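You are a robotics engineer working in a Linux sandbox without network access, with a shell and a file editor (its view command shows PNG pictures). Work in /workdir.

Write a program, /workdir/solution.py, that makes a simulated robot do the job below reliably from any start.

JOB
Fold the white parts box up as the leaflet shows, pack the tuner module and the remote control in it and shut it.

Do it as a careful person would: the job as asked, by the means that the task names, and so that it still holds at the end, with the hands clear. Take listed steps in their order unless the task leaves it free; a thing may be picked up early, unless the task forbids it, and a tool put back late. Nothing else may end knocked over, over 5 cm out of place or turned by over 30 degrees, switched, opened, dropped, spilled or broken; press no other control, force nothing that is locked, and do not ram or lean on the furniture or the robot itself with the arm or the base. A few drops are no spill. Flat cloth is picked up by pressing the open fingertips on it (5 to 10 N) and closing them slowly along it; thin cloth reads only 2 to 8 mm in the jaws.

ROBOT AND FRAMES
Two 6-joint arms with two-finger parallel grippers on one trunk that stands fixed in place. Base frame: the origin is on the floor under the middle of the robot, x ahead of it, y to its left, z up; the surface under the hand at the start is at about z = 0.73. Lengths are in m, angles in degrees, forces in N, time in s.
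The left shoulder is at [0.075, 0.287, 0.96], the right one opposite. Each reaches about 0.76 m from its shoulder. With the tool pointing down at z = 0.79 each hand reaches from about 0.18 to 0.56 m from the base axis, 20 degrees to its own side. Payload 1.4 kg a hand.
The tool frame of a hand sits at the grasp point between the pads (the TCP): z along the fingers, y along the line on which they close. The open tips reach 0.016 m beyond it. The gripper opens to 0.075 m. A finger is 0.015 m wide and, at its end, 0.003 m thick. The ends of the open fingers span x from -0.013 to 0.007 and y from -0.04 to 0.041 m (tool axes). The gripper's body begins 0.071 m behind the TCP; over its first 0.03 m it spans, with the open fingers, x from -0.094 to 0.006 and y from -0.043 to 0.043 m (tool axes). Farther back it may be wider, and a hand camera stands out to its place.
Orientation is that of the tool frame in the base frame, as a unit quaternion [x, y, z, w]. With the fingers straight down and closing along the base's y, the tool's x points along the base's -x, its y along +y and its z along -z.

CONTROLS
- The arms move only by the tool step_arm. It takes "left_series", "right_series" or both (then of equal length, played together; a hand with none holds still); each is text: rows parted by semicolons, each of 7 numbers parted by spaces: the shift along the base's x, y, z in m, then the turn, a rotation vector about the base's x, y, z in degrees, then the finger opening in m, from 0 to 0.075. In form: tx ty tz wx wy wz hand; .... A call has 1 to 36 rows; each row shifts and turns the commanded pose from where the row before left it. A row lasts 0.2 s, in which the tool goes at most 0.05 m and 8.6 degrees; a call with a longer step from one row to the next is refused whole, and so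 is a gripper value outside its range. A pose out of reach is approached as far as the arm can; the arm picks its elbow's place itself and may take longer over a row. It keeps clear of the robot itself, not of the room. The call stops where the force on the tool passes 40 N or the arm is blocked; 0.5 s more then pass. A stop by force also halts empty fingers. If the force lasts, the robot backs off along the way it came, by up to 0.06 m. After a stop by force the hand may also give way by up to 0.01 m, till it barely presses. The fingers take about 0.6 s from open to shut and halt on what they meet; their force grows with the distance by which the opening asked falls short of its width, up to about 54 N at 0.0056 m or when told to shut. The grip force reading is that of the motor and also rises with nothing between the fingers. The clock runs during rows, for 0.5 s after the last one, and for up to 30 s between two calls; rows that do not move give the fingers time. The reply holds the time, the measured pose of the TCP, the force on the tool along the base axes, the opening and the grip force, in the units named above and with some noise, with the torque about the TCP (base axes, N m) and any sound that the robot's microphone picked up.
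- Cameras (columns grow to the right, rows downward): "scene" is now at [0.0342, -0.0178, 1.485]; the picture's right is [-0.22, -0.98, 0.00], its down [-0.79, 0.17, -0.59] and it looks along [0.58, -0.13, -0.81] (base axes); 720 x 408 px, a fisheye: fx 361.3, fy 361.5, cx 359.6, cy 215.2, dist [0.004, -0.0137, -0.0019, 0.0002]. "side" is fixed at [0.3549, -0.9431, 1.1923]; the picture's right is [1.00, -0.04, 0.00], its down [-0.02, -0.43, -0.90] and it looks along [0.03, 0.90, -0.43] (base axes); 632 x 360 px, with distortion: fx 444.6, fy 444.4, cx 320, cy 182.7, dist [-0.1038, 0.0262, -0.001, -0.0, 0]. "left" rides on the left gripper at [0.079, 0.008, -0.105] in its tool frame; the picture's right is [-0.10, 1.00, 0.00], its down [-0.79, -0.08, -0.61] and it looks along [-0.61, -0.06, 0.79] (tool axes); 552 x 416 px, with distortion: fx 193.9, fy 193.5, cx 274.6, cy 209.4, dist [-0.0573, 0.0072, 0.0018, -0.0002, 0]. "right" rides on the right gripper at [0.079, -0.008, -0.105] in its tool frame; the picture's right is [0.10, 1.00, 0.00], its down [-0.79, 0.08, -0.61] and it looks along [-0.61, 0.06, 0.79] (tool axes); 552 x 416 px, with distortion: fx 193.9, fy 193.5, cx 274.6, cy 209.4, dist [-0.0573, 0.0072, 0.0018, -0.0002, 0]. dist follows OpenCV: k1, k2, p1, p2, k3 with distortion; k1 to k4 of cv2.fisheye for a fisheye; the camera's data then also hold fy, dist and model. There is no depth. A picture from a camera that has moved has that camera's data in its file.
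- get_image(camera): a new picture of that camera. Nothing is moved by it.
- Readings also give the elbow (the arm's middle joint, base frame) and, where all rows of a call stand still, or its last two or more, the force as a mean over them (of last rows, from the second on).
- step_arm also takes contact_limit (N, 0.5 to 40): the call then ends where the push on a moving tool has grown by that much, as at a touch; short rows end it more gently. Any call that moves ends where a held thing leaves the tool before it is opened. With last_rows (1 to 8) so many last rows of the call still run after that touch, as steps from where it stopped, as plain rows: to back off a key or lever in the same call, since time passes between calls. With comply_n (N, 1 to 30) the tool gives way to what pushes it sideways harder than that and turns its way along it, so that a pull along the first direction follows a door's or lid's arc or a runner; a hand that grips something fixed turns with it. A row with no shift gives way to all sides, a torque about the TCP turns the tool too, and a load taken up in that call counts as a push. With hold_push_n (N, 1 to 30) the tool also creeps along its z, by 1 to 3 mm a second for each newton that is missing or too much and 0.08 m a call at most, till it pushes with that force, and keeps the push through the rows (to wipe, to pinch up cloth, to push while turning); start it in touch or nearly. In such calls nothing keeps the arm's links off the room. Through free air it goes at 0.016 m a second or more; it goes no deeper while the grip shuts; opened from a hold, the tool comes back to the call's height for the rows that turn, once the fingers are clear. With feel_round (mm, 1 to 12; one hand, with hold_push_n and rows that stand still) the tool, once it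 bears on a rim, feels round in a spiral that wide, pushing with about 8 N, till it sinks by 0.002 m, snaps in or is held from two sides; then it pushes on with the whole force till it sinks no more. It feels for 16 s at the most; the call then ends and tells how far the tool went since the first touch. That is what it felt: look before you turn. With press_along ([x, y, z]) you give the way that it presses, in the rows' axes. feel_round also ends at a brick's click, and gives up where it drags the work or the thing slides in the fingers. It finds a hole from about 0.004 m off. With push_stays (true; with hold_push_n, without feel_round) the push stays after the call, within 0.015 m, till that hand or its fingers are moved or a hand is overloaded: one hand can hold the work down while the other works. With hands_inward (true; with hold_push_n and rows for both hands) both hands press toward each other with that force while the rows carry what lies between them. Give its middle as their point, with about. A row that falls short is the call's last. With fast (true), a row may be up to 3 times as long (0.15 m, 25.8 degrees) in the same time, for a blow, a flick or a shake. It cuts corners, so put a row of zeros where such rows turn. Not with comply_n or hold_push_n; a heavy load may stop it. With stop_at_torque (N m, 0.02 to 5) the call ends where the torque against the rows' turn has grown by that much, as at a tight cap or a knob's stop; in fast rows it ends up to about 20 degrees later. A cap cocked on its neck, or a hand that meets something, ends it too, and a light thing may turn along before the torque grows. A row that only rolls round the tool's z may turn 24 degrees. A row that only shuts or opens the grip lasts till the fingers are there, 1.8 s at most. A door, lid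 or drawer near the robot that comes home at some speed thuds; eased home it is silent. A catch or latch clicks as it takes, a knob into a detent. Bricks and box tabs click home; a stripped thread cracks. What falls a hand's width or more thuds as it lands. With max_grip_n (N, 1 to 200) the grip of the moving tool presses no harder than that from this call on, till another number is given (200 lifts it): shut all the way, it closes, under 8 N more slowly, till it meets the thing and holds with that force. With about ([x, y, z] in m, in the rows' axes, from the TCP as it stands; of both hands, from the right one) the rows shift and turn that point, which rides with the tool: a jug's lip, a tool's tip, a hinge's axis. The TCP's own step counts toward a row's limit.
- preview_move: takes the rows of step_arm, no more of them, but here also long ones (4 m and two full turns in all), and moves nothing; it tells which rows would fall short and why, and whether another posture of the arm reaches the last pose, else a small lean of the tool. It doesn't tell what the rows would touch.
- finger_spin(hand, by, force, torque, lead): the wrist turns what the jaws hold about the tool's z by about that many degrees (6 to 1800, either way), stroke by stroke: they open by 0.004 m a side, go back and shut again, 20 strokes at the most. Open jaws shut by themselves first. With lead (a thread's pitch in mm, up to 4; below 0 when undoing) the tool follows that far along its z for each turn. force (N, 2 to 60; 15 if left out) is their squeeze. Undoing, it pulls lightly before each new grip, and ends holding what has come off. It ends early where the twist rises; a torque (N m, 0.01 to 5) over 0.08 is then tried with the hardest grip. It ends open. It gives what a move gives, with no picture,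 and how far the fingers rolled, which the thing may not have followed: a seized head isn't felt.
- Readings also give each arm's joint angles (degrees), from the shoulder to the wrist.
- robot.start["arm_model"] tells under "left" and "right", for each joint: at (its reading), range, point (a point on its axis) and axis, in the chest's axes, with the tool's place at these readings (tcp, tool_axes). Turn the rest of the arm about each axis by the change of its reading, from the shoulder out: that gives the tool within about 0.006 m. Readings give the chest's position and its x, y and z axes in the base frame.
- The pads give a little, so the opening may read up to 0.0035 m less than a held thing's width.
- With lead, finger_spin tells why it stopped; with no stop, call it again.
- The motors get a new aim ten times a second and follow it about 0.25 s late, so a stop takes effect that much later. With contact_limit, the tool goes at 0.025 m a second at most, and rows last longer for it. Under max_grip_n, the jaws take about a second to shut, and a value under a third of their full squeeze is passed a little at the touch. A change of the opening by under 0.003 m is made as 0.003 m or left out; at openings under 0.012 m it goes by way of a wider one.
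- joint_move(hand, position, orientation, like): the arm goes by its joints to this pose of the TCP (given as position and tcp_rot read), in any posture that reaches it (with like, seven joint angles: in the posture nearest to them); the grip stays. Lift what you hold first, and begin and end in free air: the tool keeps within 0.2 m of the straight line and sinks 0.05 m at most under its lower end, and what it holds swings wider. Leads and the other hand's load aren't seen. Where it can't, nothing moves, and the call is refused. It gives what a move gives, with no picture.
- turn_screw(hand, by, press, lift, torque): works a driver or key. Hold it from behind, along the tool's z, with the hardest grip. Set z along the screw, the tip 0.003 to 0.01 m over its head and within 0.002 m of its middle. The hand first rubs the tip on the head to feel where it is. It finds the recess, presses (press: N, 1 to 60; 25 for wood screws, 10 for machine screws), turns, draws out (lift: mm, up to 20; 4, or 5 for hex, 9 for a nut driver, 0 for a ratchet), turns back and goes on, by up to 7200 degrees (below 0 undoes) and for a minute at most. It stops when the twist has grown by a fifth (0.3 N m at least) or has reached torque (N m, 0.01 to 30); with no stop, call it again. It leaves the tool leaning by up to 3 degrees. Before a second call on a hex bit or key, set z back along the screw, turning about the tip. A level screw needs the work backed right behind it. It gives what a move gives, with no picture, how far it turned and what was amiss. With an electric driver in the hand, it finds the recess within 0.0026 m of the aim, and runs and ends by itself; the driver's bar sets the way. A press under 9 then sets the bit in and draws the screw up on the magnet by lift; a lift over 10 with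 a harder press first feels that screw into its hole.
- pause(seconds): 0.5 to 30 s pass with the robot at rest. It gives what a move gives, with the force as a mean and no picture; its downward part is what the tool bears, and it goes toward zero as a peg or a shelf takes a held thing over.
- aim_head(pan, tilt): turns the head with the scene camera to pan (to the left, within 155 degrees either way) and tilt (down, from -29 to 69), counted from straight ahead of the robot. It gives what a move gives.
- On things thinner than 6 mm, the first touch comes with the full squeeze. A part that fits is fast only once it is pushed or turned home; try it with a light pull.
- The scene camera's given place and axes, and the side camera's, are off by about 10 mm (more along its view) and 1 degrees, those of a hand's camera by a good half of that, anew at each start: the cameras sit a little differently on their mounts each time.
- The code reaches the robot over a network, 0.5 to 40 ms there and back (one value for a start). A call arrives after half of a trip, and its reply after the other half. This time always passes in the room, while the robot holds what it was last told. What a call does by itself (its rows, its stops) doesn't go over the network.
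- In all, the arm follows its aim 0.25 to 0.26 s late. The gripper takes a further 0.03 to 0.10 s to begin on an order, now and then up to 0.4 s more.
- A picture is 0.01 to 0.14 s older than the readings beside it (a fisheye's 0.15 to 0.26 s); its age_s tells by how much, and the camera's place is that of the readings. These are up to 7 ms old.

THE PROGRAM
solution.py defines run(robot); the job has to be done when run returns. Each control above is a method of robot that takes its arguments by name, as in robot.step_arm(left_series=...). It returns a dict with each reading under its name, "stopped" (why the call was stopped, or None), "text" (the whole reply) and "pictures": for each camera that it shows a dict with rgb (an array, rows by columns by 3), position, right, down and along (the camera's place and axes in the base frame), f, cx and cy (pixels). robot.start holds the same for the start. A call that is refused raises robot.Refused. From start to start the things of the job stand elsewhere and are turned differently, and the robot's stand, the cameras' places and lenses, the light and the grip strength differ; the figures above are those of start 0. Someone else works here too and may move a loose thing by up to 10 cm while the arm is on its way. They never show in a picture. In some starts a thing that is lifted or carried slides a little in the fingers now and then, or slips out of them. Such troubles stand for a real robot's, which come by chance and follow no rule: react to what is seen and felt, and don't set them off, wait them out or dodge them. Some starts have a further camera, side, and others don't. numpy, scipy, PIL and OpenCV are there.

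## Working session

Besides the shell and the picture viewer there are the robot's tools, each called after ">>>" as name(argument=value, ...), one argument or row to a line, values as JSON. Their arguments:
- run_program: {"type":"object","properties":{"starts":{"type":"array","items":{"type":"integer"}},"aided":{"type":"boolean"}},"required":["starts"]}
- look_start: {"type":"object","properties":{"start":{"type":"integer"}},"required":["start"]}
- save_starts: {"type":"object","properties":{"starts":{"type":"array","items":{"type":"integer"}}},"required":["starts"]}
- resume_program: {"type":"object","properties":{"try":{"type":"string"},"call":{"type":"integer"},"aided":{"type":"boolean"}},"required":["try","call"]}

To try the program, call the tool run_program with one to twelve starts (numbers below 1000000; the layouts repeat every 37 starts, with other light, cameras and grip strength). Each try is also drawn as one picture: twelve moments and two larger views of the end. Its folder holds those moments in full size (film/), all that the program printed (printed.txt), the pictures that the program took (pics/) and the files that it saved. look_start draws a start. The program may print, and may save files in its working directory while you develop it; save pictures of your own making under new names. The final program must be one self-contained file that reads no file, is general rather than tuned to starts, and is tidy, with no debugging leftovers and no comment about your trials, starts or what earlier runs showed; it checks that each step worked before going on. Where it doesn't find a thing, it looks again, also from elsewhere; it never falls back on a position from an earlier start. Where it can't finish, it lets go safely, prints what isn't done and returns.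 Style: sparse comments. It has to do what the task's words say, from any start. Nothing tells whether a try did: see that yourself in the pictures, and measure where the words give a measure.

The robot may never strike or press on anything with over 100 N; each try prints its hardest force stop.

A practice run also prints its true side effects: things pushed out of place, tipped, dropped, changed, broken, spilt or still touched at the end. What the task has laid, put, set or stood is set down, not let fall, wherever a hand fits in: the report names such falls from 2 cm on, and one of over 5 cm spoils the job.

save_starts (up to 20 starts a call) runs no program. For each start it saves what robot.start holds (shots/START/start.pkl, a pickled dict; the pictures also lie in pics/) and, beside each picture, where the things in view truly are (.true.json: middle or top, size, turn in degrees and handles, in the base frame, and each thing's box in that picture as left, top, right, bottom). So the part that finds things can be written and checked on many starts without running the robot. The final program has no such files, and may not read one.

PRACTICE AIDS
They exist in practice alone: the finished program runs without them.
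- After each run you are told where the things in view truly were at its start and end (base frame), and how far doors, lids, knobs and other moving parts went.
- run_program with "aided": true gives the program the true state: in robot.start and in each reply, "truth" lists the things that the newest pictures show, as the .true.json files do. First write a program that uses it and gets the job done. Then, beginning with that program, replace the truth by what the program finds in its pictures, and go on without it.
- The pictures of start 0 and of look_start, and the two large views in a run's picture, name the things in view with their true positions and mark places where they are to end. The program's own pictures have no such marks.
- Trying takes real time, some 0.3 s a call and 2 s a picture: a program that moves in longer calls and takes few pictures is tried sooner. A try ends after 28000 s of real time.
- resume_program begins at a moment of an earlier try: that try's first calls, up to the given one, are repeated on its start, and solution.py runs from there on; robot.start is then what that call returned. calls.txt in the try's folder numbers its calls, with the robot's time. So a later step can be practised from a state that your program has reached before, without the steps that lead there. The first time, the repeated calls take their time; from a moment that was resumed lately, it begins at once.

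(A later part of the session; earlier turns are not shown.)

```bash
cd /workdir && ls src tools exp && wc -l src/*.py && cat src/k_job.py src/f_fold.py
```

```text
exp:
e.py
full.py
pinch.py

src:
a_arm.py
b_box.py
c_see.py
cb_table.py
d_rig.py
e_plan.py
f_fold.py
g_walls.py
h_pack.py
i_lid.py
j_place.py
k_job.py
z_debug.py

tools:
build.py
crop.py
ed.py
log.sh
mont.py
plot.py
rect.py
see.py
seeall.py
sheet.py
sum.sh
summ.py
   159 src/a_arm.py
   125 src/b_box.py
   307 src/c_see.py
   106 src/cb_table.py
   248 src/d_rig.py
    97 src/e_plan.py
   190 src/f_fold.py
   181 src/g_walls.py
   162 src/h_pack.py
   200 src/i_lid.py
   143 src/j_place.py
   136 src/k_job.py
   105 src/z_debug.py
  2159 total


# ---------------------------------------------------------------- the job

class Step:
    """Its planner and its moves, the angles that it usually leaves, and the least sum of these that will do."""

    def __init__(self, name, planner, moves, subject=(), usual=None, least=0, need=0.35):
        self.name, self.planner, self.moves, self.subject = name, planner, moves, subject
        self.usual, self.least, self.need = usual or {}, least, need

    def plan(self, rig, box):
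        return self.planner(rig, box, *self.subject)

    def done(self, rig):
        if not self.usual:
            return self.subject[0].packed
        return sum(rig.box.angles[name] for name in self.usual) >= self.least


def stages(first, things):
    """The leaflet's steps, in groups that can be done with the box at one place."""
    def raising_steps(name, usual, least):
        return [Step(f'bend up the {name}', plan_fold, fold, [name], {name: 62}, 50),
                Step(f'crease the {name}', plan_press, press_over, [name], {name: usual}, least)]
    second = other(first)
    ears = [Step(f'fold in the {side} {end} ear', plan_ear, fold_ear, [f'{side} {end} ear'], {f'{side} {end} ear': 90}, EARS[end][0] - 2)
            for side in (first, second) for end in ('front', 'back')]
    return [raising_steps(first + ' side', 87, 80),
            [*raising_steps(second + ' side', 87, 80), *ears,
             Step('bend the top of the front wall', plan_fold, fold, ['top'], {'top': 8, 'inner': 8}, 8),
             Step('roll the front wall over the ears', plan_roll, roll_front, (), {'front': 90, 'top': 82, 'inner': 98}, 255)],
            [*raising_steps(first + ' wing', 100, 88), *raising_steps(second + ' wing', 100, 88),
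             Step('bend up the flap', plan_fold, fold, ['flap'], {'flap': 45}, 38)],
            [Step('lift the lid', plan_lift, lift_lid, (), {'back': 16, 'lid': 15}, 20, 0.3),
             Step('raise the back wall', plan_raise, raise_back, (), {'back': 46}, 34, 0.12)],
            [*(Step(f'pack the {thing.name}', plan_put, pack, [thing]) for thing in things),
             Step('shut the lid', plan_lid, shut_lid, (), {'back': 88, 'lid': 92}, 174)]]


def find_box(rig, efforts):
    for pan in (0, 15, -15):
        rig.stand_back(pan)
        shot = rig.shot('scene')
        if rig.glance(shot, efforts, least=0.5):
            return shot
    raise Trouble('the box was not found')


def survey(rig, things):
    shot = find_box(rig, ANYWHERE)
    rig.park()
    for hand in HANDS:
        rig.glance(rig.shot(hand), least=0.55)
    rig.table = Table(rig.belief.camera(*shot[:3]), rig.box, shot[3])
    rig.belief.table = rig.table.edge, rig.table.foot
    note(rig, None, 'table', rig.belief.table)  #D
    for thing in things:
        if not sight(rig, thing, shot, vec(450, 0, TABLE), 680):
            locate(rig, thing)
        rig.table.single_out(thing)


def let_go(rig):
    """Sets down what is carried, takes the load off both hands and draws them clear, the holding one last."""
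    if rig.carrying:
        (hand, way), rig.carrying = rig.carrying, None
        if rig.arms[hand].width > 12:
            rig.travel({hand: way.moved(Z * 30)})
            set_down(rig, hand, way, OPEN)
    for hand in sorted(HANDS, key=lambda hand: -rig.arms[hand].way.force[2]):
        arm = rig.arms[hand]
        here = arm.here().at(TIP).but(opening=min(arm.width + 20, OPEN) if arm.width > 1.5 else 0.0)
        for away in (-here.R[:, 2] * 80, Z * 80, Z * 30) if here.p[2] < rig.box.cloud()[:, 2].max() + 70 else ():
            try:
                rig.play({hand: [here] * 3 + through(here, here.moved(Z * 5), here.moved(Z * 5 + away))}, max_grip_n=200)
                break
            except Trouble:
                here = arm.here().at(TIP)
        rig.rest(hand)
    for hand in HANDS:
        rig.park(hand)


def recover(rig, step):
    """Lets go, and sees afresh how things stand."""
    let_go(rig)
    for name in step.usual:
        rig.belief.expect(name, rig.box.angles[name], 25)
    find_box(rig, FAR)
    for name in step.usual:
        rig.belief.expect(name, rig.box.angles[name], 7)
    if not step.usual:
        locate(rig, *step.subject)


def perform(rig, steps, eager):
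    step, rig.failed = steps[0], set()
    for _ in range(6):
        if step.done(rig):
            return
        options = []
        try:
            options = arrange(rig, steps, eager)
            step.moves(rig, *step.subject, *options)
        except Trouble as trouble:
            print(f'Trying again to {step.name}: {trouble}.')
            recover(rig, step)
        rig.failed |= {(option.hand, option.key) for option in options[:1]}
    if not step.done(rig):
        raise Trouble(f'it failed to {step.name}')


def run(robot):
    rig, left = Rig(robot), ['the whole job']
    rig = begin(robot)  #D
    things = [Thing('tuner module', 70, False, -17), Thing('remote control', 120, True, 33)]
    try:
        survey(rig, things)
        first = max(HANDS, key=lambda side: plan_fold(rig, rig.box, side + ' side')[1].worth)
        rig.first, rig.things = first, things  #D
        groups = stages(first, things)
        left = [step.name for group in groups for step in group]
        for group in groups:
            for k in range(len(group)):
                perform(rig, group[k:], k == 0 and group is not groups[0])
                left.pop(0)
        rig.park()
        print('The box is folded, packed and shut.')
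    except Trouble as trouble:
        print(f'Stopped, as {trouble}. Not done: {", ".join(left)}.')
        try:
            let_go(rig)
        except Trouble as trouble:
            print(f'The hands may not be clear: {trouble}.')
    note(rig, None, 'END', {short(n): v for n, v in D.angles.items()}, 'real %.0f cpu %.0f' % (time.time() - D.t0, time.process_time()))  #D


# ---------------------------------------------------------------- folding with one hand

class Edge:
    """A panel with a free edge: its crease's middle, the way out from there, its width, places to take it."""

    def __init__(self, middle, out, width, places):
        self.middle, self.out, self.width, self.places = vec(*middle, 0), out, width, places
        self.along = np.cross(Z, out)


EDGES = {'top': Edge((0, -129.6), -Y, 63.4, (0, -15, 15)), 'flap': Edge((0, 262.6), Y, 49.6, (0, -40, 40)),
         'right side': Edge((96.5, 0), X, 58.2, (0, -45, 45)), 'left side': Edge((-96.5, 0), -X, 58.2, (0, -45, 45)),
         'right wing': Edge((92, 213), X, 50.1, (0, -10, 10)), 'left wing': Edge((-92, 213), -X, 50.1, (0, -10, 10))}
BENDS = {'side': (55, 90), 'wing': (55, 90), 'top': (10, 17), 'flap': (42, 55)}
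LEAN = 45.0
KEPT = 0.49, 0.6
CREEP = 0.025


def pinching(box, edge, key, inset, lean=-2.5, opening=OPEN, push=0.0, torque=0.0, height=CARD, squeeze=0.0):
    """One fingertip on the parent panel, so far inside the crease, with the hand leaning inward."""
    place, side, pitch = key
    along = box.way(*edge.along)
    camera = azimuth(along * side)
    R = rot(-along * lean) @ attitude(camera, camera, pitch)
    tip = TIP + (6 * np.sign(pitch), -np.sign(R[:, 1] @ box.way(*edge.out)) * opening / 2, 0)
    spot = box.point(*(edge.middle + edge.along * place - edge.out * inset + Z * height))
    return Way(spot, R, tip, opening - squeeze, -Z * push, -along * torque)


def plan_fold(rig, box, name):
    edge, card, options = EDGES[name], box.standing(family(name)), []
    states = [(12, -2.5, OPEN, 22, -500), (12, 25, 60, 19, 250), (15, LEAN, 60, 19, 250), (25, LEAN, 20, 19, 250)]
    for hand, *key in itertools.product(HANDS, edge.places, (1, -1), (-25, -12, 0, 12, 25)):
        ways = [pinching(box, edge, key, *state) for state in states[:2 if name == 'top' else 4]]
        options.append(Option(rig, hand, key, ways, card, abs(key[2]) / 33 + abs(key[0]) / 66, ways[1:]))
    return best(options)


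def angle_of(box, name):
    return box.angles[name] + box.angles['inner'] * (name == 'top') + box.angles['back'] * (name == 'lid')


def expect_fold(rig, name, angle, sigma):
    if name == 'top':
        rig.belief.expect('top', angle / 2, 3)
        rig.belief.expect('inner', angle / 2, sigma)
    else:
        rig.belief.expect(name, angle, sigma)
    rig.belief.doubt(SLOTS['box'], (4, 4, 1.5))


def inset_for(edge, angle):
    return min(69 - edge.width * cos(angle) - CARD * sin(angle), 0.85 * edge.width)


def dwell(angle, top, aim):
    """How long to hold a crease at the top angle for it to creep to its aim, rather too briefly."""
    left = angle + 4 if angle > 0.42 * top else max(min(top * KEPT[1], top - 25), angle)
    return float(np.clip((aim - left) / ((top - left) * CREEP), 0, 2 if top < aim + 10 else 12))


def pinch(rig, hand, name, key, aim, most):
    """Pins the parent panel with one finger and bends the panel up with the other."""
    box, edge = rig.box, EDGES[name]
    angle, width = angle_of(box, name), edge.width
    inset = inset_for(edge, angle)

    def way(*state, **more):
        return pinching(box, edge, key, inset, *state, **more)

    def opening(lean, angle):
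        if angle < 90 + lean:
            return inset * cos(lean) + width * cos(angle - lean) + 1.5
        return (inset * sin(angle) + CARD) / sin(angle - lean)

    def carried(lean):
        """The panel's angle while its edge sticks to the outer pad."""
        return lean + np.degrees(np.arcsin(min((width * sin(angle) + inset * sin(lean)) / width, 1))) - 0.001

    first, torque = (-2.5, -500) if angle < 8 else (0, 0)
    slides = carried(most) > most + 50
    if slides:
        top = min(aim / KEPT[1], 90 + most + np.degrees(np.arcsin(inset * cos(most) / width)), 165)
        end = opening(most, top)
    else:
        top, end = carried(most), opening(most, carried(most)) - 4
    wait = dwell(angle, top, aim) if most < LEAN else 0
    bite = 7 if angle < 8 else 5
    rows = [way(first, height=z) for z in (5, 3, 2)]
    rows += [way(first, OPEN, 22 * t, torque * t) for t in np.linspace(0.2, 1, 5)]
    rig.play({hand: rows}, max_grip_n=16 if angle < 25 else 13)
    rows = [way(first, opening(0, carried(0)), 22, torque, squeeze=bite)] * 2
    for lean in np.linspace(first, most, int((most - first) / 7) + 2)[1:]:
        span = max(opening(lean, carried(lean)), end)
        rows.append(way(lean, span, 20, 250, squeeze=min(bite + 2, span - end + 5 * (not slides))))
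    if slides:
        rows += [way(most, g, 20, 250, squeeze=min(bite, g - end)) for g in np.linspace(span, end, 8)[1:]]
    rows += [rows[-1]] * (1 + int(wait * 5))
    back = [(most, end + 10, 16), (most, end + 22, 13), (most - 7, end + 35, 11), (most - 14, end + 48, 9), (most - 21, OPEN, 7)]
    rows += [way(lean, min(g, OPEN), push) for lean, g, push in back]
    rows += through(rows[-1], way(12, OPEN, 3), way(5, height=6))
    if rig.attempt({hand: rows})[0]:
        here = rig.arms[hand].way.at(rows[0].tip * (1, rig.arms[hand].width / rows[0].opening, 1))
        rig.play({hand: [here.but(opening=g, tip=here.tip * (1, g / here.opening, 1)) for g in np.linspace(here.opening + 10, OPEN, 4)]})
    rig.go(hand, way(height=14), way(height=70), way(height=75).moved(box.way(*edge.out) * -40 * (top > 110)), max_grip_n=200)
    note(rig, hand, 'pinch from %.0f inset %.0f top %.0f end %.0f wait %.1f' % (angle, inset, top, end, wait))  #D
    expect_fold(rig, name, min(max(min(top - 17, top * KEPT[0]), angle) + wait * (top - angle) * CREEP, aim), 12)


def fold(rig, name, worker):
    """Bends a panel, pinch by pinch, till it stays at its least angle."""
    edge, hand, key, (least, aim) = EDGES[name], worker.hand, worker.key, BENDS[name.split()[-1]]

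    def hover(height):
        return pinching(rig.box, edge, key, inset_for(edge, angle_of(rig.box, name)), height=height)
    rig.park(other(hand))
    rig.approach(hand, hover(75))
    angles = [-9, -9, -9]
    while True:
        angles.append(angle_of(rig.box, name))
        if angles[-1] >= least or angles[-1] < angles[-4] + 2:
            return
        rig.go(hand, hover(70), hover(14))
        rig.look(hand)
        rig.go(hand, hover(8))
        pinch(rig, hand, name, key, aim, LEAN if aim > 30 else 28)
        rig.look(hand)


# ---------------------------------------------------------------- folding with two hands

STIFF = 0.014
HOLDS = {'side': [(-55, y) for y in (0, -50, 50)] + [(x, y) for y in (-100, 100, -160, 160) for x in (-50, 0)],
         'wing': [(x, y) for y in (240, 195, 150, 100) for x in (-60, 0)]}
CREASING = {'side': (146, 10), 'wing': (166, 0)}


def pressing(box, name, key, angle, off=0.0, load=0.0, weight=0.0):
    """Shut fingers against a panel at this angle: on its edge while it is low, then on its outer face."""
    edge, (place, camera, lean, pitch) = EDGES[name], key
    out, along = box.way(*edge.out), box.way(*edge.along)
    R = rot(along * lean) @ rot(out * pitch) @ attitude(azimuth(-out) + camera)
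    up, inward = out * cos(angle) + Z * sin(angle), Z * cos(angle) - out * sin(angle)
    rim = box.point(*(edge.middle + edge.along * place + Z * CARD / 2)) + up * edge.width - inward * (CARD / 2 + off)
    shank = max(angle, 90 - lean)
    spot = rim - (out * cos(shank) + Z * sin(shank)) * 11
    tip = TIP + np.clip(3 * (R.T @ (inward if angle > 90 else -out)), -1, 1) * (6, 3, 0)
    spring = STIFF * np.ptp(PANELS[name][3] @ edge.along[:2]) * (12 + 0.47 * angle) / (edge.width - 11)
    return Way(spot, R, tip, 0.0, inward * load * spring - (Z + out * 0.15) * weight)


def plan_press(rig, box, name):
    edge, card, workers, kind = EDGES[name], box.standing(family(name)), [], name.split()[-1]
    top, weight = CREASING[kind]
    for hand, *key in itertools.product(HANDS, edge.places, range(-135, 181, 45), (-10, 5), (0, -25, 25)):
        ways = [pressing(box, name, key, *state) for state in ((55, 12), (110, 0, 1), (top, 0, 1, weight))]
        cost = 0.2 * (key[2] < 0) + abs(key[3]) / 60 + abs(key[0]) / 300 + 0.4 * (abs(key[1]) > 90)
        workers.append(Option(rig, hand, key, ways, card, cost))
    swept = np.concatenate([box.folded({name: angle}).standing() for angle in (90, 130, top)])
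    return with_holder(rig, box, workers, [(x * (edge.out[0] or 1), y, CARD) for x, y in HOLDS[kind]], swept)


def press_over(rig, name, worker, holder):
    """Pushes a panel over and holds it down till its crease has set, while the other hand holds the box."""
    hand, key, (top, weight) = worker.hand, worker.key, CREASING[name.split()[-1]]

    def way(*state):
        return pressing(rig.box, name, key, *state)
    rig.park(hand)
    hold(rig, holder)
    rig.approach(hand, way(rig.box.angles[name], 14).moved(Z * 45))
    angle = rig.box.angles[name]
    rows = through(rig.arms[hand].way, way(angle, 14).moved(Z * 12), way(angle, 12), way(angle))
    rows += [way(a, 0, min((a - angle) / 30, 1)) for a in np.linspace(angle, top - 9, 11)[1:]]
    rig.play({hand: rows + line(rows[-1], way(top, 0, 1, weight), 5)})
    rig.call('pause', seconds=7)
    note(rig, hand, 'pressed')  #D
    rows = line(rig.arms[hand].way, way(top - 12, 0, 0.8), 5)
    rows += [way(a, 0, 0.8 * max(a - 100, 0) / (top - 112)) for a in np.linspace(top - 12, 75, 9)[1:]]
    rig.play({hand: rows + through(rows[-1], way(75, 5).moved(Z * 45))})
    note(rig, hand, 'up')  #D
    rig.belief.expect(name, 0.595 * top, 8)
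    for child in family(name)[1:]:
        rig.belief.expect(child, -7, 10)
    rig.look(hand)
    rig.park(hand)
    release(rig, holder.hand)
```

```bash
cd /workdir && cat src/g_walls.py
```

```text
# The least angle at which an ear has to stay, and how far it is bent for that.
EARS = {'front': (78, 150), 'back': (88, 167)}


def corner(ear):
    return (1 if 'right' in ear else -1), (1 if 'back' in ear else -1)


def sweeping(box, ear, key, angle, slack=14.0, height=24.0, out=0.0, push=0.0):
    """One finger against an ear at this angle, the other outside the ear's side wall."""
    (s, t), (side, pitch, lean, twist) = corner(ear), key
    R = rot(box.way(0, s) * lean) @ attitude(azimuth(box.way(0, -t * side)) + twist, azimuth(box.way(0, t)), pitch)
    opening, normal = 6 + slack + 42 * sin(angle), vec(s * cos(angle), t * sin(angle), 0)
    tip = TIP + (6 * side, -np.sign(R[:, 1] @ box.way(s, 0)) * (opening / 2 + 3 * (angle < 90)), 0)
    spot = vec(s * (98 + out - 42 * sin(angle)), t * (68.3 + 42 * cos(angle)), height) + normal * CARD / 2
    return Way(box.point(*spot), R, tip, opening, box.way(*-normal * push))


def cracking(box, ear, key, angle, height=14.0, out=0.0, push=0.0):
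    """The outer pad against the ear. Pushed any higher, the side wall tips in and the ear jams on the floor."""
    way = sweeping(box, ear, key, angle, 0, height, out, push).moved(box.way(0, corner(ear)[1] * 6 * cos(angle)))
    return way.but(opening=45.0, tip=vec(way.tip[0], -np.sign(way.tip[1]) * 22.5, way.tip[2]))


def righting(box, ear, key, out, height, push=0.0):
    """The outer finger against the ear's side wall."""
    (s, t), R = corner(ear), sweeping(box, ear, key, 90).R
    tip = TIP + (6 * key[0], np.sign(R[:, 1] @ box.way(s, 0)) * 20, 0)
    return Way(box.point(s * (98 + out), t * min(30, 36 - key[1] * 0.4), height), R, tip, 40.0, box.way(-s * push, 0))


def plan_ear(rig, box, ear):
    card, workers = box.standing(family(PANELS[ear][0])), []
    slants = [(1, -12, 12), (-1, 30, 12)] + [(*slant, lean) for slant in ((1, 0), (1, 15), (1, 30), (-1, 41)) for lean in (3, 12)]
    for hand, (side, pitch, lean), twist in itertools.product(HANDS, slants, (0, -20, 20)):
        key = side, pitch, lean, twist
        ways = [cracking(box, ear, key, 0, out=25), cracking(box, ear, key, 60), sweeping(box, ear, key, 90, push=2),
                sweeping(box, ear, key, 160, 0)] + [righting(box, ear, key, -1, 42, 3.5)] * ('back' in ear)
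        cost = abs(pitch - (8 if side > 0 else 35)) / 60 + 0.4 * (side < 0) + abs(lean - 6) / 50 + abs(twist) / 50
        workers.append(Option(rig, hand, key, ways, card, cost))
    return with_holder(rig, box, workers, [(0, -corner(ear)[1] * y, CARD) for y in (50, 100, 150)], box.standing())


def right_wall(rig, hand, ear, key):
    """Pushes a side wall in till its ears stand on the floor. The crease's friction keeps it there."""
    way = functools.partial(righting, rig.box, ear, key)
    rig.go(hand, way(22, 85), way(22, 60), way(20, 42), way(10, 42, 1), way(3, 42, 2), way(0, 42, 3), way(-1, 42, 3.5))
    note(rig, hand, 'nudged')  #D
    rig.go(hand, way(0, 42, 1.5), way(3, 42), way(14, 42), way(14, 85))
    note(rig, hand, 'left')  #D
    rig.belief.expect(PANELS[ear][0], 89, 3)


def fold_ear(rig, ear, worker, holder):
    """Sweeps an ear round and squeezes it against its side wall, while the other hand holds the box."""
    hand, key, wall, (least, top) = worker.hand, worker.key, PANELS[ear][0], EARS[ear.split()[1]]

    def way(*state, **more):
        return sweeping(rig.box, ear, key, *state, **more)

    def astride(angle, *state):
        return cracking(rig.box, ear, key, angle, *state)
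    rig.park(hand)
    hold(rig, holder)
    rig.approach(hand, astride(0, 85, -25))
    for k in range(4):
        angle = rig.box.angles[ear]
        if k and angle >= least:
            break
        if angle < 30:
            above = astride(angle, 85, 25)
            rig.play({hand: line(rig.arms[hand].way, above) + line(above, astride(angle, 8, 20), 5)
                      + [astride(angle, 7, 10)] + [astride(a, 7 + a / 5, 0, 2) for a in np.linspace(angle, 70, 8)]})
            note(rig, hand, 'cracked')  #D
            rig.go(hand, astride(45, 20), astride(35, 24, 8), astride(35, 85, 8))
        out, start = 24 * np.tan(np.radians(key[2])), np.clip(angle - 35, 0, 45)
        rows = line(rig.arms[hand].way, way(start, 0, 85, 10)) + line(way(start, 0, 85, 10), way(start, 0, 14, 10), 5)
        rows += [way(a, min(a / 6, 8), 12 + a / 10, push=2) for a in np.linspace(start, 120, 10)]
        rows += [way(120 + (top - 120) * t, 8 * (1 - t), out=out * t, push=2 * (1 - t)) for t in np.linspace(0.2, 1, 5)]
        rig.play({hand: rows + [rows[-1]] * 2})
        note(rig, hand, 'top')  #D
        rig.call('pause', seconds=8)
        rows = [way(a, 3 + (top - a) / 10, out=out) for a in np.linspace(top, 60, 9)]
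        above = way(55, 16, 85, out)
        rig.play({hand: rows + through(rows[-1], above, above.moved(rig.box.way(corner(ear)[0] * -35, 0)))})
        note(rig, hand, 'up')  #D
        rig.belief.expect(ear, 0.58 * top, 12)
        rig.belief.expect(wall, 83, 5)
        rig.look(hand)
    if min(rig.box.angles[name] for name in family(wall)) > 60:
        right_wall(rig, hand, ear, key)
    rig.park(hand)
    release(rig, holder.hand)


def nudging(box, panel, key, y, lean, opening=0.0, push=0.0, ahead=0.0, facing=1):
    """The leading fingertip on a panel's outer face, at this y of the flat blank, the hand leaning outward."""
    (place, side, pitch), k, inward = key, NAMES.index(panel), box.way(0, facing)
    camera = azimuth(box.way(side, 0))
    R = rot(np.cross(inward, Z) * lean) @ attitude(camera, camera, pitch)
    tip = TIP + (6 * np.sign(pitch), np.sign(R[:, 1] @ inward) * (opening / 2 + 1.5), 0)
    return Way(box.on(k, vec(place, y, 0)), R, tip, opening, box.R[k, :, 2] * push + inward * ahead)


NUDGES = list(itertools.product((0, -20, 20), (1, -1), (-25, -12, 0, 12, 25)))


def rolling(box, key, front, roll, reach, *state):
    return nudging(box.folded({'front': front, 'top': roll / 2, 'inner': roll / 2}), 'inner', key, -136.4 - reach, *state)


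def plan_roll(rig, box):
    states = [(0, 12, 70, 40), (15, 27, 46, 40, 0, 3), (90, 40, 42, 22, 70, 3), (90, 100, 38, 18, 62, 4, 1),
              (90, 180, 42, 0, 10, 0, 4)]
    card = box.standing(family('front') + ['right front ear', 'left front ear'])
    swept = np.concatenate([box.folded({'front': 90, 'top': a, 'inner': a}).standing() for a in (20, 45)])
    workers = [Option(rig, hand, key, [rolling(box, key, *state) for state in states], card, abs(key[0]) / 100 + abs(key[2]) / 60)
               for hand in HANDS for key in NUDGES]
    return with_holder(rig, box, workers, [(x, y, CARD) for y in (35, 20, 50) for x in (0, -40, 40)], swept)


def between(*states, count):
    """States that run evenly from each of these to the next."""
    return [state for a, b in zip(states, states[1:]) for state in np.linspace(a, b, count + 1)[1:]]


def rock_home(rig, hand, astride):
    """The tabs jam on the floor under a plain squeeze. Rocking the grip walks them to their slots."""
    def rocked(lean):
        return astride.but(R=rot(rig.box.way(lean, 0)) @ astride.R, opening=0.0, force=-Z * 4)
    rig.heard = ''
    rig.play({hand: [rocked(0)] * 4}, max_grip_n=25)
    for k in range(12):
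        lean = 9 if rig.arms[hand].width > 15 else 7
        rig.go(hand, rocked(lean), rocked(-lean), rocked(0), max_grip_n=25 if k < 7 else 40)
        note(rig, hand, 'rocked')  #D
        if 'click' in rig.heard:
            break
    rig.go(hand, rocked(-6), rocked(0))
    free = astride.but(opening=30.0)
    rig.play({hand: [free] * 3 + line(free, free.moved(Z * 70), 4)}, max_grip_n=200)
    note(rig, hand, 'open')  #D
    return 'click' in rig.heard


def roll_front(rig, worker, holder):
    """Raises the front wall, rolls its top over the ears and squeezes the inner wall home."""
    hand, key = worker.hand, worker.key

    def way(*state):
        return rolling(rig.box, key, *state)

    def entry():
        box = rig.box
        spot = way(box.angles['front'], angle_of(box, 'top'), 56, 40).moved(box.way(0, -14, -12))
        return spot.moved(Z * max(TABLE + 6 - spot.p[2], 0))
    rig.park(hand)
    hold(rig, holder)
    rig.approach(hand, entry().moved(rig.box.way(0, -15, 60)))
    rig.go(hand, entry().moved(rig.box.way(0, -8, 10)), entry())
    note(rig, hand, 'entry')  #D
    front, roll = rig.box.angles['front'], angle_of(rig.box, 'top')
    states = [(front, roll, 52, 40, 0, 0, 0), (max(front, 15), roll + 15, 48, 40, 0, 2, 0),
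              (max(front, 45), roll + 22, 47, 35, 0, 2, 0), (max(front, 70), roll + 24, 46, 28, 35, 2, 0),
              (88, roll + 26, 46, 22, 70, 2.3, 0), (88, max(75, roll + 30), 44, 20, 72, 4, -1),
              (89, max(100, roll + 35), 44, 18, 66, 4.5, 0), (90, 122, 45, 12, 51, 4.5, 2), (90, 141, 44, 7, 38, 3, 3),
              (90, 153, 43, 3, 29, 1.5, 3), (90, 166, 41, 0, 18, 0, 2)]
    rig.go(hand, entry().moved(rig.box.way(0, 14)))
    rig.play({hand: [way(*state) for state in between(*states, count=5)]})
    note(rig, hand, 'rolled')  #D
    if not rock_home(rig, hand, way(90, 180, 42, 0, 10).at(TIP)):
        rig.belief.expect('front', 55, 20)
        expect_fold(rig, 'top', 100, 20)
        raise Trouble('the tabs of the front wall did not click home')
    for name, angle in (('front', 90), ('top', 82), ('inner', 98), ('right side', 89), ('left side', 89),
                        ('right front ear', 90), ('left front ear', 90)):
        rig.belief.expect(name, angle, 1)
    rig.park(hand)
    release(rig, holder.hand)
```

```bash
cd /workdir && cat src/d_rig.py src/e_plan.py src/j_place.py
```

```text
# ---------------------------------------------------------------- moving

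LOOKOUT = vec(-10, -23, 100, 78, 86, -9)


class Way:
    """The pose of a point that rides on the tool, the opening, and the force and torque to exert there."""

    def __init__(self, p, R, tip=ZERO, opening=OPEN, force=ZERO, torque=ZERO):
        self.p, self.R, self.tip, self.opening, self.force, self.torque = p, R, tip, opening, force, torque

    def but(self, **changes):
        return Way(**{**vars(self), **changes})

    def moved(self, shift):
        return self.but(p=self.p + shift)

    def at(self, tip):
        shift = self.R @ (tip - self.tip)
        return self.but(p=self.p + shift, tip=tip, torque=self.torque - np.cross(shift, self.force))


def line(a, b, count=None):
    a = a.at(b.tip)
    turn = rotvec(b.R @ a.R.T)
    count = count or int(max(norm(b.p - a.p) / 30, norm(turn) / 7, norm(b.force - a.force) / 4)) + 1
    return [b.but(p=a.p + (b.p - a.p) * t, R=rot(turn * t) @ a.R, force=a.force + (b.force - a.force) * t,
                  torque=a.torque + (b.torque - a.torque) * t) for t in np.arange(1, count + 1) / count]


def through(*ways):
    return [way for a, b in zip(ways, ways[1:]) for way in line(a, b)]


def raised(hand, q, height):
    """The posture with the wrist lifted till the hand is above this height."""
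    q, pitch = q.copy(), q[1:4].sum()
    for _ in range(12):
        points, axes, p, R = chain(hand, q)
        balls = hand_balls(p, R, OPEN)
        short = np.clip(height - (balls[:, 2] - balls[:, 3]).min(), 0, 40)
        if short < 1:
            break
        moves = np.radians(np.cross(axes[1], points[3] - points[1:3]))
        step = np.linalg.solve([moves @ np.cross(axes[1], Z), moves[:, 2]], [0, short])
        q[1:3] += step if q[2] + step[1] > 30 else (short / moves[0, 2], 0)
        q[3] = np.clip(pitch - q[1] - q[2], LOW[3] + 4, HIGH[3] - 4)
    return q


class Arm:
    """The joints are springs with friction, so each command lies beyond its aim by the load and the friction."""

    def __init__(self, hand, belief, reply):
        self.hand, self.belief = hand, belief
        self.read(reply)
        self.command, self.way = self.pose, Way(*self.pose)
        self.park = inverse(hand, vec(300, 340 if hand == 'left' else -340, 940), DOWN)

    def read(self, reply):
        self.pose = (vec(*reply[self.hand + '_position']) * 1000,
                     Rotation.from_quat(reply[self.hand + '_tcp_rot']).as_matrix())
        self.q, self.width = inverse(self.hand, *self.pose), reply[self.hand + '_grip_width'] * 1000

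    @property
    def error(self):
        return self.belief.x[SLOTS[self.hand]]

    def here(self):
        return Way(*forward(self.hand, self.q + self.error), opening=self.way.opening).at(self.way.tip)

    def balls(self):
        return arm_balls(self.hand, self.q + self.error, self.width)

    def joints(self, way):
        return inverse(self.hand, way.p - way.R @ way.tip, way.R) - self.error

    def strain(self, q, way):
        if not (way.force.any() or way.torque.any()):
            return 0
        return jacobian(self.hand, q, way.tip).T @ np.r_[way.force, way.torque] / STIFFNESS

    def commands(self, ways):
        last, drag = self.q, np.clip((inverse(self.hand, *self.command) - self.q) / FRICTION, -1, 1)
        for way in ways:
            q = np.clip(self.joints(way), LOW, HIGH)
            p, R = forward(self.hand, q + self.error)
            if norm(p + R @ way.tip - way.p) > 20:
                raise Trouble(f'the {self.hand} hand does not reach its aim')
            last, drag = q, np.clip(drag + (q - last) / 0.1, -1, 1)
            yield forward(self.hand, np.clip(q + FRICTION * drag + self.strain(q, way), LOW + 0.5, HIGH - 0.5))

    def route(self, goal, height):
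        """Up, across by the joints, and down."""
        first, last = self.q + self.error, self.joints(goal) + self.error
        a, b = raised(self.hand, first, height), raised(self.hand, last, height)
        across = [raised(self.hand, q, height) for q in np.linspace(a, b, int(abs(b - a).max() / 3) + 2)[1:]]
        ways = [self.here().at(ZERO)]
        for k, q in enumerate([*np.linspace(first, a, 8), *across, *np.linspace(b, last, 8)]):
            way = Way(*forward(self.hand, q), opening=self.way.opening if k < 8 else goal.opening)
            if norm(way.p - ways[-1].p) > 24 or norm(rotvec(way.R @ ways[-1].R.T)) > 4.5:
                ways.append(way)
        return ways[1:] + [goal]


class Rig:
    def __init__(self, robot):
        self.robot, self.reply, self.heard = robot, robot.start, ''
        self.table, self.carrying, self.failed = None, None, set()
        self.belief = Belief({hand: fit_mount(robot.start['pictures'][hand], hand) for hand in HANDS})
        self.arms = {hand: Arm(hand, self.belief, robot.start) for hand in HANDS}

    @property
    def box(self):
        return self.belief.shape()

    def call(self, control, **arguments):
        try:
            reply = getattr(self.robot, control)(**arguments)
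        except self.robot.Refused as refusal:
            raise Trouble(f'{control} was refused: {refusal}') from None
        if 'left_position' in reply:
            self.reply = reply
            self.heard += ''.join(re.findall('heard:.*', reply['text']))
            for arm in self.arms.values():
                arm.read(reply)
        return reply

    def attempt(self, paths, **options):
        """Plays the ways of one or both hands. Returns why they were cut short, if they were, and what is left."""
        count = max(map(len, paths.values()))
        paths = {hand: list(ways) + [ways[-1]] * (count - len(ways)) for hand, ways in paths.items()}
        poses = {hand: [self.arms[hand].command, *self.arms[hand].commands(ways)] for hand, ways in paths.items()}
        rows, aims, stop, reached = {hand: [] for hand in paths}, [], None, count - 1
        for k in range(count):
            steps = {hand: (p[k + 1][0] - p[k][0], rotvec(p[k + 1][1] @ p[k][1].T)) for hand, p in poses.items()}
            parts = int(max(max(norm(shift) / 48, norm(turn) / 8.4) for shift, turn in steps.values())) + 1
            aims += [k] * parts
            for hand, (shift, turn) in steps.items():
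                row = *shift / parts / 1000, *turn / parts, np.clip(paths[hand][k].opening, 0, OPEN) / 1000
                rows[hand] += [' '.join(f'{v:.6f}' for v in row)] * parts
        for i in range(0, len(aims), 36):
            reply = self.call('step_arm', **{hand + '_series': ';'.join(rows[hand][i:i + 36]) for hand in rows}, **options)
            stop = reply['stopped'] or 'out of reach' in reply['text'] and 'out of reach'
            if stop:
                row = re.search(r'row (\d+)', stop)
                reached = aims[min(i + (int(row[1]) - 1 if row else 0), len(aims) - 1)]
                break
        for hand in paths:
            arm = self.arms[hand]
            arm.command, arm.way = poses[hand][-1], paths[hand][-1]
            if stop:
                arm.way = arm.here().but(opening=arm.width)
        if stop == 'out of reach':
            for hand in paths:
                self.rest(hand)
        elif stop:
            for arm in self.arms.values():
                arm.command = arm.pose
        return stop, {hand: ways[reached:] for hand, ways in paths.items()}

    def play(self, paths, **options):
        """Card that springs off the pads is reported as a lost load. With nothing carried, the move goes on."""
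        for _ in range(5):
            stop, paths = self.attempt(paths, **options)
            if not stop:
                return
            if 'left the tool' not in stop or self.carrying:
                break
            for hand, arm in self.arms.items():
                if arm.way.force.any():
                    self.attempt({hand: line(arm.way.but(force=ZERO), arm.way)})
        raise Trouble(f'a move was cut short: {stop}')

    def go(self, hand, *ways, **options):
        self.play({hand: through(self.arms[hand].way, *ways)}, **options)

    def rest(self, hand):
        """Ties the command to the pose that the arm has, as rows only ever add to it."""
        arm = self.arms[hand]
        p, R = arm.pose
        self.call('joint_move', hand=hand, position=list(p / 1000), orientation=list(Rotation.from_matrix(R).as_quat()),
                  like=list(self.reply[hand + '_joint angles']))
        arm.command, arm.way = (p, R), arm.here()

    def travel(self, goals):
        """Takes hands over the box to these ways, or to their parking places where there is none."""
        height, paths = max(self.box.cloud()[:, 2].max(), TABLE + 55) + 30, {}
        for hand, goal in goals.items():
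            arm = self.arms[hand]
            goal = goal or Way(*forward(hand, arm.park + arm.error))
            if abs(arm.joints(goal) - arm.q).max() > 2 or abs(goal.opening - arm.way.opening) > 1:
                paths[hand] = arm.route(goal, height)
                note_route(self, hand, paths[hand])  #D
        if paths:
            self.play(paths)

    def park(self, *hands):
        self.travel(dict.fromkeys(hands or HANDS))

    def picture(self, name):
        return Camera(self.call('get_image', camera=name)['pictures'][name])

    def blockers(self, name):
        return np.concatenate([np.delete(arm.balls(), np.s_[BARE:len(HAND)], 0) if hand == name
                               else arm.balls() * (1, 1, 1, 1.2) for hand, arm in self.arms.items()])

    def shot(self, name):
        return name, self.picture(name), self.arms[name].q if name in HANDS else None, self.blockers(name)

    def glance(self, shot, *efforts, **options):
        found = self.belief.update(*shot, *efforts, **options)
        for arm in self.arms.values():
            if not arm.way.force.any():
                arm.way = arm.here()
        return found

    def look(self, hand):
        """Brings the belief up to date by the camera of a hand that is in free air, and in doubt by the head's too."""
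        self.rest(hand)
        shot, before = self.shot(hand), self.box
        if not self.glance(shot, least=0.58):
            seen = self.glance(self.shot('scene'), FAR, least=0.5)
            if not self.glance(shot, least=0.42) and not seen:
                raise Trouble('the box is not where it was')
        self.compare(before, 45)

    def watch(self):
        """Makes sure by the head's camera that the box has stayed."""
        before = self.box
        self.glance(self.shot('scene'), FAR, least=0.5)
        self.compare(before, 15)

    def compare(self, before, most):
        if norm(self.box.origin - before.origin) > most or abs(self.box.yaw - before.yaw) > most / 3:
            raise Trouble('the box has moved')

    def approach(self, hand, way):
        self.travel({hand: way})
        self.look(hand)

    def stand_back(self, pan=0):
        """Clears the head's view of the table."""
        self.travel({hand: Way(*forward(hand, LOOKOUT)) for hand in HANDS})
        self.call('aim_head', pan=pan, tilt=55)
        self.call('pause', seconds=0.5)


# ---------------------------------------------------------------- choosing postures

class Option:
    """One way to do a step: the room that the arm takes for it, and its least margin (1 is ample)."""

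    def __init__(self, rig, hand, key, ways, card, cost=0.0, passing=(), spare=0.0):
        self.hand, self.key = hand, tuple(key)
        self.cost = cost + 1.5 * ((hand, self.key) in rig.failed)
        self.margin, rooms = 1.2, []
        arm, upper = rig.arms[hand], np.s_[len(HAND):len(HAND) + 5]
        for way in ways:
            q = arm.joints(way)
            aim = q + arm.strain(q, way)
            self.limit((np.minimum(q, aim) - LOW) / 10, (HIGH - np.maximum(q, aim)) / 10, (min(q[2], aim[2]) - 30) / 20)
            if self.margin < 0:
                self.margin -= 1
                break
            balls = arm_balls(hand, q + arm.error, way.opening)
            gripper = balls[:len(HAND)]
            self.limit(chest_gap(np.delete(balls, upper, 0)) / 20,
                       (rig.table.room(balls[:, :3]) - balls[:, 3]) / 15,
                       (gripper[:, 2] - gripper[:, 3] - TABLE - 3)[HAND[:, 2] < -30] / 10)
            if len(card):
                self.limit((cdist(balls[:, :3], card).min(1) - balls[:, 3] - spare) / 12)
            if way.force[2] < -8:
                self.limit((way.p[0] - rig.table.edge - 8) / 15)
            rooms.append(balls)
            if way.force.any():
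                # The robot keeps its commanded pose clear of itself, and takes a far one for being blocked.
                rooms.append(np.delete(arm_balls(hand, aim, way.opening), np.s_[BARE:upper.stop], 0))
                (p, R), (far, turned) = forward(hand, q), forward(hand, aim)
                stretch = max(norm(far - p) / 130, norm(rotvec(turned @ R.T)) / 23.5)
                self.limit(chest_gap(rooms[-1]) / 20, ((1.7 if way in passing else 1) - stretch) / 0.2)
        self.room = np.concatenate(rooms) if self.margin > -1 else None

    def limit(self, *margins):
        self.margin = min(self.margin, *map(np.min, margins))

    @property
    def worth(self):
        return 3 * min(self.margin, 1) - self.cost


def best(options):
    """The margin of the best option, and the option."""
    option = max(options, key=lambda option: option.worth - 9 * (option.margin < 0))
    return option.margin, option


def best_pair(workers, holders):
    """The worth and margin of the best two options that keep the arms apart, and the two."""
    workers, holders = (sorted((o for o in options if o.margin > -1), key=lambda o: -o.worth)
                        for options in (workers, holders))
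    found = (-np.inf, -9, None, None)
    for a in workers:
        for b in holders:
            if min(a.worth - b.cost, b.worth - a.cost) > found[0]:
                margin = min(a.margin, b.margin, gap(a.room, b.room) / 25, 1)
                found = max(found, (3 * margin - a.cost - b.cost - 9 * (margin < 0), margin, a, b), key=lambda f: f[0])
    return found


def holding(box, key, push=0.0):
    """Shut fingers that press on a spot of the box."""
    spot, toward, tilt, camera = key
    return Way(box.point(*spot), attitude(toward + camera, toward, tilt), TIP, 0.0, -Z * push)


def holders(rig, box, hand, spots, card, push=18):
    side = 1 if hand == 'left' else -1
    keys = itertools.product(spots, side * vec(50, 90, 130), (10, 25, 40), (0, -45, 45, -90, 90))
    return [Option(rig, hand, key, [holding(box, key, push)], card, key[2] / 100 + spots.index(key[0]) * 0.03) for key in keys]


def with_holder(rig, box, workers, spots, card):
    """The best of these options together with a hold by the other hand."""
    found = [(-np.inf, -9, None, None)]
    for hand in HANDS:
        own = [option for option in workers if option.hand == hand and option.margin > 0]
        if own:
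            found.append(best_pair(own, holders(rig, box, other(hand), spots, card)))
    return max(found, key=lambda f: f[0])[1:]


def hold(rig, option, push=18):
    hand, key = option.hand, option.key
    rig.approach(hand, holding(rig.box, key).moved(Z * 75))
    way = holding(rig.box, key)
    rig.go(hand, way.moved(Z * 6), way.moved(Z * 2), way, way.but(force=-Z * push))


def release(rig, hand):
    way = rig.arms[hand].way.but(force=ZERO, torque=ZERO)
    up = -way.R[:, 2]
    rig.go(hand, way, way.moved(Z * 8), way.moved(Z * 8 + up * 70))


# ---------------------------------------------------------------- moving the box

def gripping(box, key, opening, off=0.0):
    """A side wall between the fingers."""
    wall, place, side, pitch = key[:4]
    edge = EDGES[wall]
    along = box.way(*edge.along)
    camera = azimuth(along * side)
    R = rot(along * (90 - box.angles[wall])) @ attitude(camera, camera, pitch)
    spot = box.on(NAMES.index(wall), edge.middle + edge.along * place + edge.out * 34 + Z * CARD / 2)
    return Way(spot - R[:, 2] * off, R, TIP, opening)


def place_of(box):
    return vec(*box.origin[:2], box.yaw)


def toward(box, goal, share):
    return Shape(*(place_of(box) + share * np.subtract(goal, place_of(box))), box.angles)


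def standing_sides(box):
    return [wall for wall in ('right side', 'left side') if box.angles[wall] > 45]


def shift(rig, goal):
    """Slides the box toward a place by one of its side walls."""
    box, options = rig.box, []
    for wall, share in itertools.product(standing_sides(box), (1, 0.6, 0.3)):
        middle, last = toward(box, goal, share / 2), toward(box, goal, share)
        cards = [shape.shadow([wall]) for shape in (box, last)]
        for hand, *key in itertools.product(HANDS, [wall], (0, -25, 25), (1, -1), (0, -20, 20, 35), [share]):
            ways = [gripping(box, key, 34, off) for off in (0, 55)]
            option = Option(rig, hand, key, ways, cards[0], 2.5 * (1 - share) + abs(key[1]) / 100 + abs(key[3]) / 100)
            if option.margin > 0:
                option.limit(Option(rig, hand, key, [gripping(last, key, 34, off) for off in (0, 55)], cards[1]).margin,
                             Option(rig, hand, key, [gripping(middle, key, 3)], []).margin, 0.6)
            options.append(option)
    margin, option = best(options)
    hand, key, share = option.hand, option.key, option.key[4]
    note(rig, None, 'SHIFT', fmt(place_of(box)), '->', fmt(goal), hand, key, round(margin, 2))  #D
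    if margin < 0:
        raise Trouble('the box cannot be taken by a wall')
    rig.park(other(hand))
    rig.approach(hand, gripping(box, key, 34, 55))
    box = rig.box
    rig.go(hand, gripping(box, key, 34, 35), gripping(box, key, 34))
    change = share * (goal - place_of(box))
    count = int(max(norm(change[:2]) / 12, abs(change[2]) / 3)) + 3
    last, rows = toward(box, goal, share), [gripping(toward(box, goal, t), key, 0.0) for t in np.linspace(0, share, count)]
    rig.belief.x[SLOTS['box']] = place_of(last)
    rig.belief.doubt(SLOTS['box'], (5, 5, 3))
    rig.play({hand: rows[:1] * 5 + rows + rows[-1:]}, max_grip_n=25)
    note(rig, hand, 'shifted')  #D
    free = gripping(last, key, 30)
    rig.play({hand: [free] * 3 + line(free, gripping(last, key, 30, 65), 4)}, max_grip_n=200)
    rig.look(hand)


def drag(rig, goal):
    """Draws the flat blank toward a place under a fingertip, which slips by about a third."""
    box = rig.box
    move = vec(*goal[:2], TABLE) - box.origin
    way = move / norm(move)
    move = way * min(norm(move), 60)
    spot = (*(box.axes.T @ -move)[:2] / 2, CARD)
    options = [option for hand in HANDS for option in holders(rig, box, hand, [spot], [], 10)]
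    for option in options:
        option.limit(Option(rig, option.hand, (), [holding(box, option.key, 10).moved(move * 1.5)], []).margin)
    margin, option = best(options)
    hand = option.hand
    note(rig, None, 'DRAG', fmt(place_of(box)), '->', fmt(goal), hand, option.key[1:], round(margin, 2))  #D
    if margin < 0:
        raise Trouble('the box is out of reach')
    rig.park(other(hand))
    hold(rig, option, 10)
    pull = rig.arms[hand].way.but(force=way * 4 - Z * 10)
    rig.belief.x[SLOTS['box']] += move
    rig.belief.doubt(SLOTS['box'], (15, 15, 3))
    rig.play({hand: line(rig.arms[hand].way, pull, 4) + line(pull, pull.moved(move * 1.5), 16)})
    release(rig, hand)
    rig.look(hand)


def places(rig, box):
    """Where the box can be slid to, those first that suit the arms best. Its own place counts for more."""
    side, edge, here = -1 if cos(box.yaw) > 0 else 1, rig.table.edge, tuple(place_of(box))

    def cost(place):
        x, y, yaw = place
        off = norm(((x - 398) / 35, (y * side + 5) / 60, wrap(yaw - 90 - side * 89) / 9))
        return off + max(edge + 100 - x, 0) / 45 - 0.8 * (place == here)

    def room(shape):
        return rig.table.room(shape.cloud()[::3]).min()

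    yaws = [box.yaw + wrap(90 + side * (89 + turn) - box.yaw) for turn in range(-21, 15, 7)] if standing_sides(box) else [box.yaw]
    now = room(box)
    for place in sorted([here, *itertools.product(range(353, 500, 15), np.arange(-205, 220, 25) * side, yaws)], key=cost):
        if place == here or place[0] > edge + 55 and room(toward(box, place, 1)) > 22 and all(
                room(toward(box, place, share)) > min(now - 3, 10) for share in (0.15, 0.4, 0.7)):
            yield place


def choose_place(rig, steps):
    """A place where all these steps are within easy reach, or else the first of them."""
    box = rig.box
    here, free = tuple(place_of(box)), list(itertools.islice(places(rig, box), 120))

    @functools.cache
    def ease(place, k):
        shape = Shape(*place, box.angles).folded({name: angle for step in steps[:k] for name, angle in step.usual.items()})
        return steps[k].plan(rig, shape)[0] / steps[k].need * (2.5 if place == here else 1)

    for count, bar, tries in ((len(steps), 1, 40), (2, 1, 60), (1, 1, 120), (1, 0.2, 120)):
        order = list(range(len(steps)))[:count]
        for place in free[:tries] + [here]:
            failed = next((k for k in order if ease(place, k) < bar), None)
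            if failed is None:
                return None if place == here else place
            order.sort(key=lambda k: k != failed)
    raise Trouble(f'there is no place where the hands can {steps[0].name}')


def arrange(rig, steps, eager):
    """The options for the first of these steps, once the box stands where they can be done."""
    for _ in range(4):
        margin, *options = steps[0].plan(rig, rig.box)
        goal = choose_place(rig, steps) if eager or margin < 0.3 * steps[0].need else None
        if goal is None:
            break
        for _ in range(3):
            off = goal - place_of(rig.box)
            if norm(off[:2]) > 8 or abs(off[2]) > 2.5 or not _:
                (shift if standing_sides(rig.box) else drag)(rig, goal)
        eager = False
    margin, *options = steps[0].plan(rig, rig.box) if goal else (margin, *options)
    if margin < 0:
        raise Trouble(f'the hands do not reach to {steps[0].name}')
    note(rig, None, '==', steps[0].name, *[(o.hand, *(fmt(np.ravel(k)) if not isinstance(k, str) else k for k in o.key)) for o in options], '%.2f' % margin, 'at', fmt(place_of(rig.box)))  #D
    return options
```

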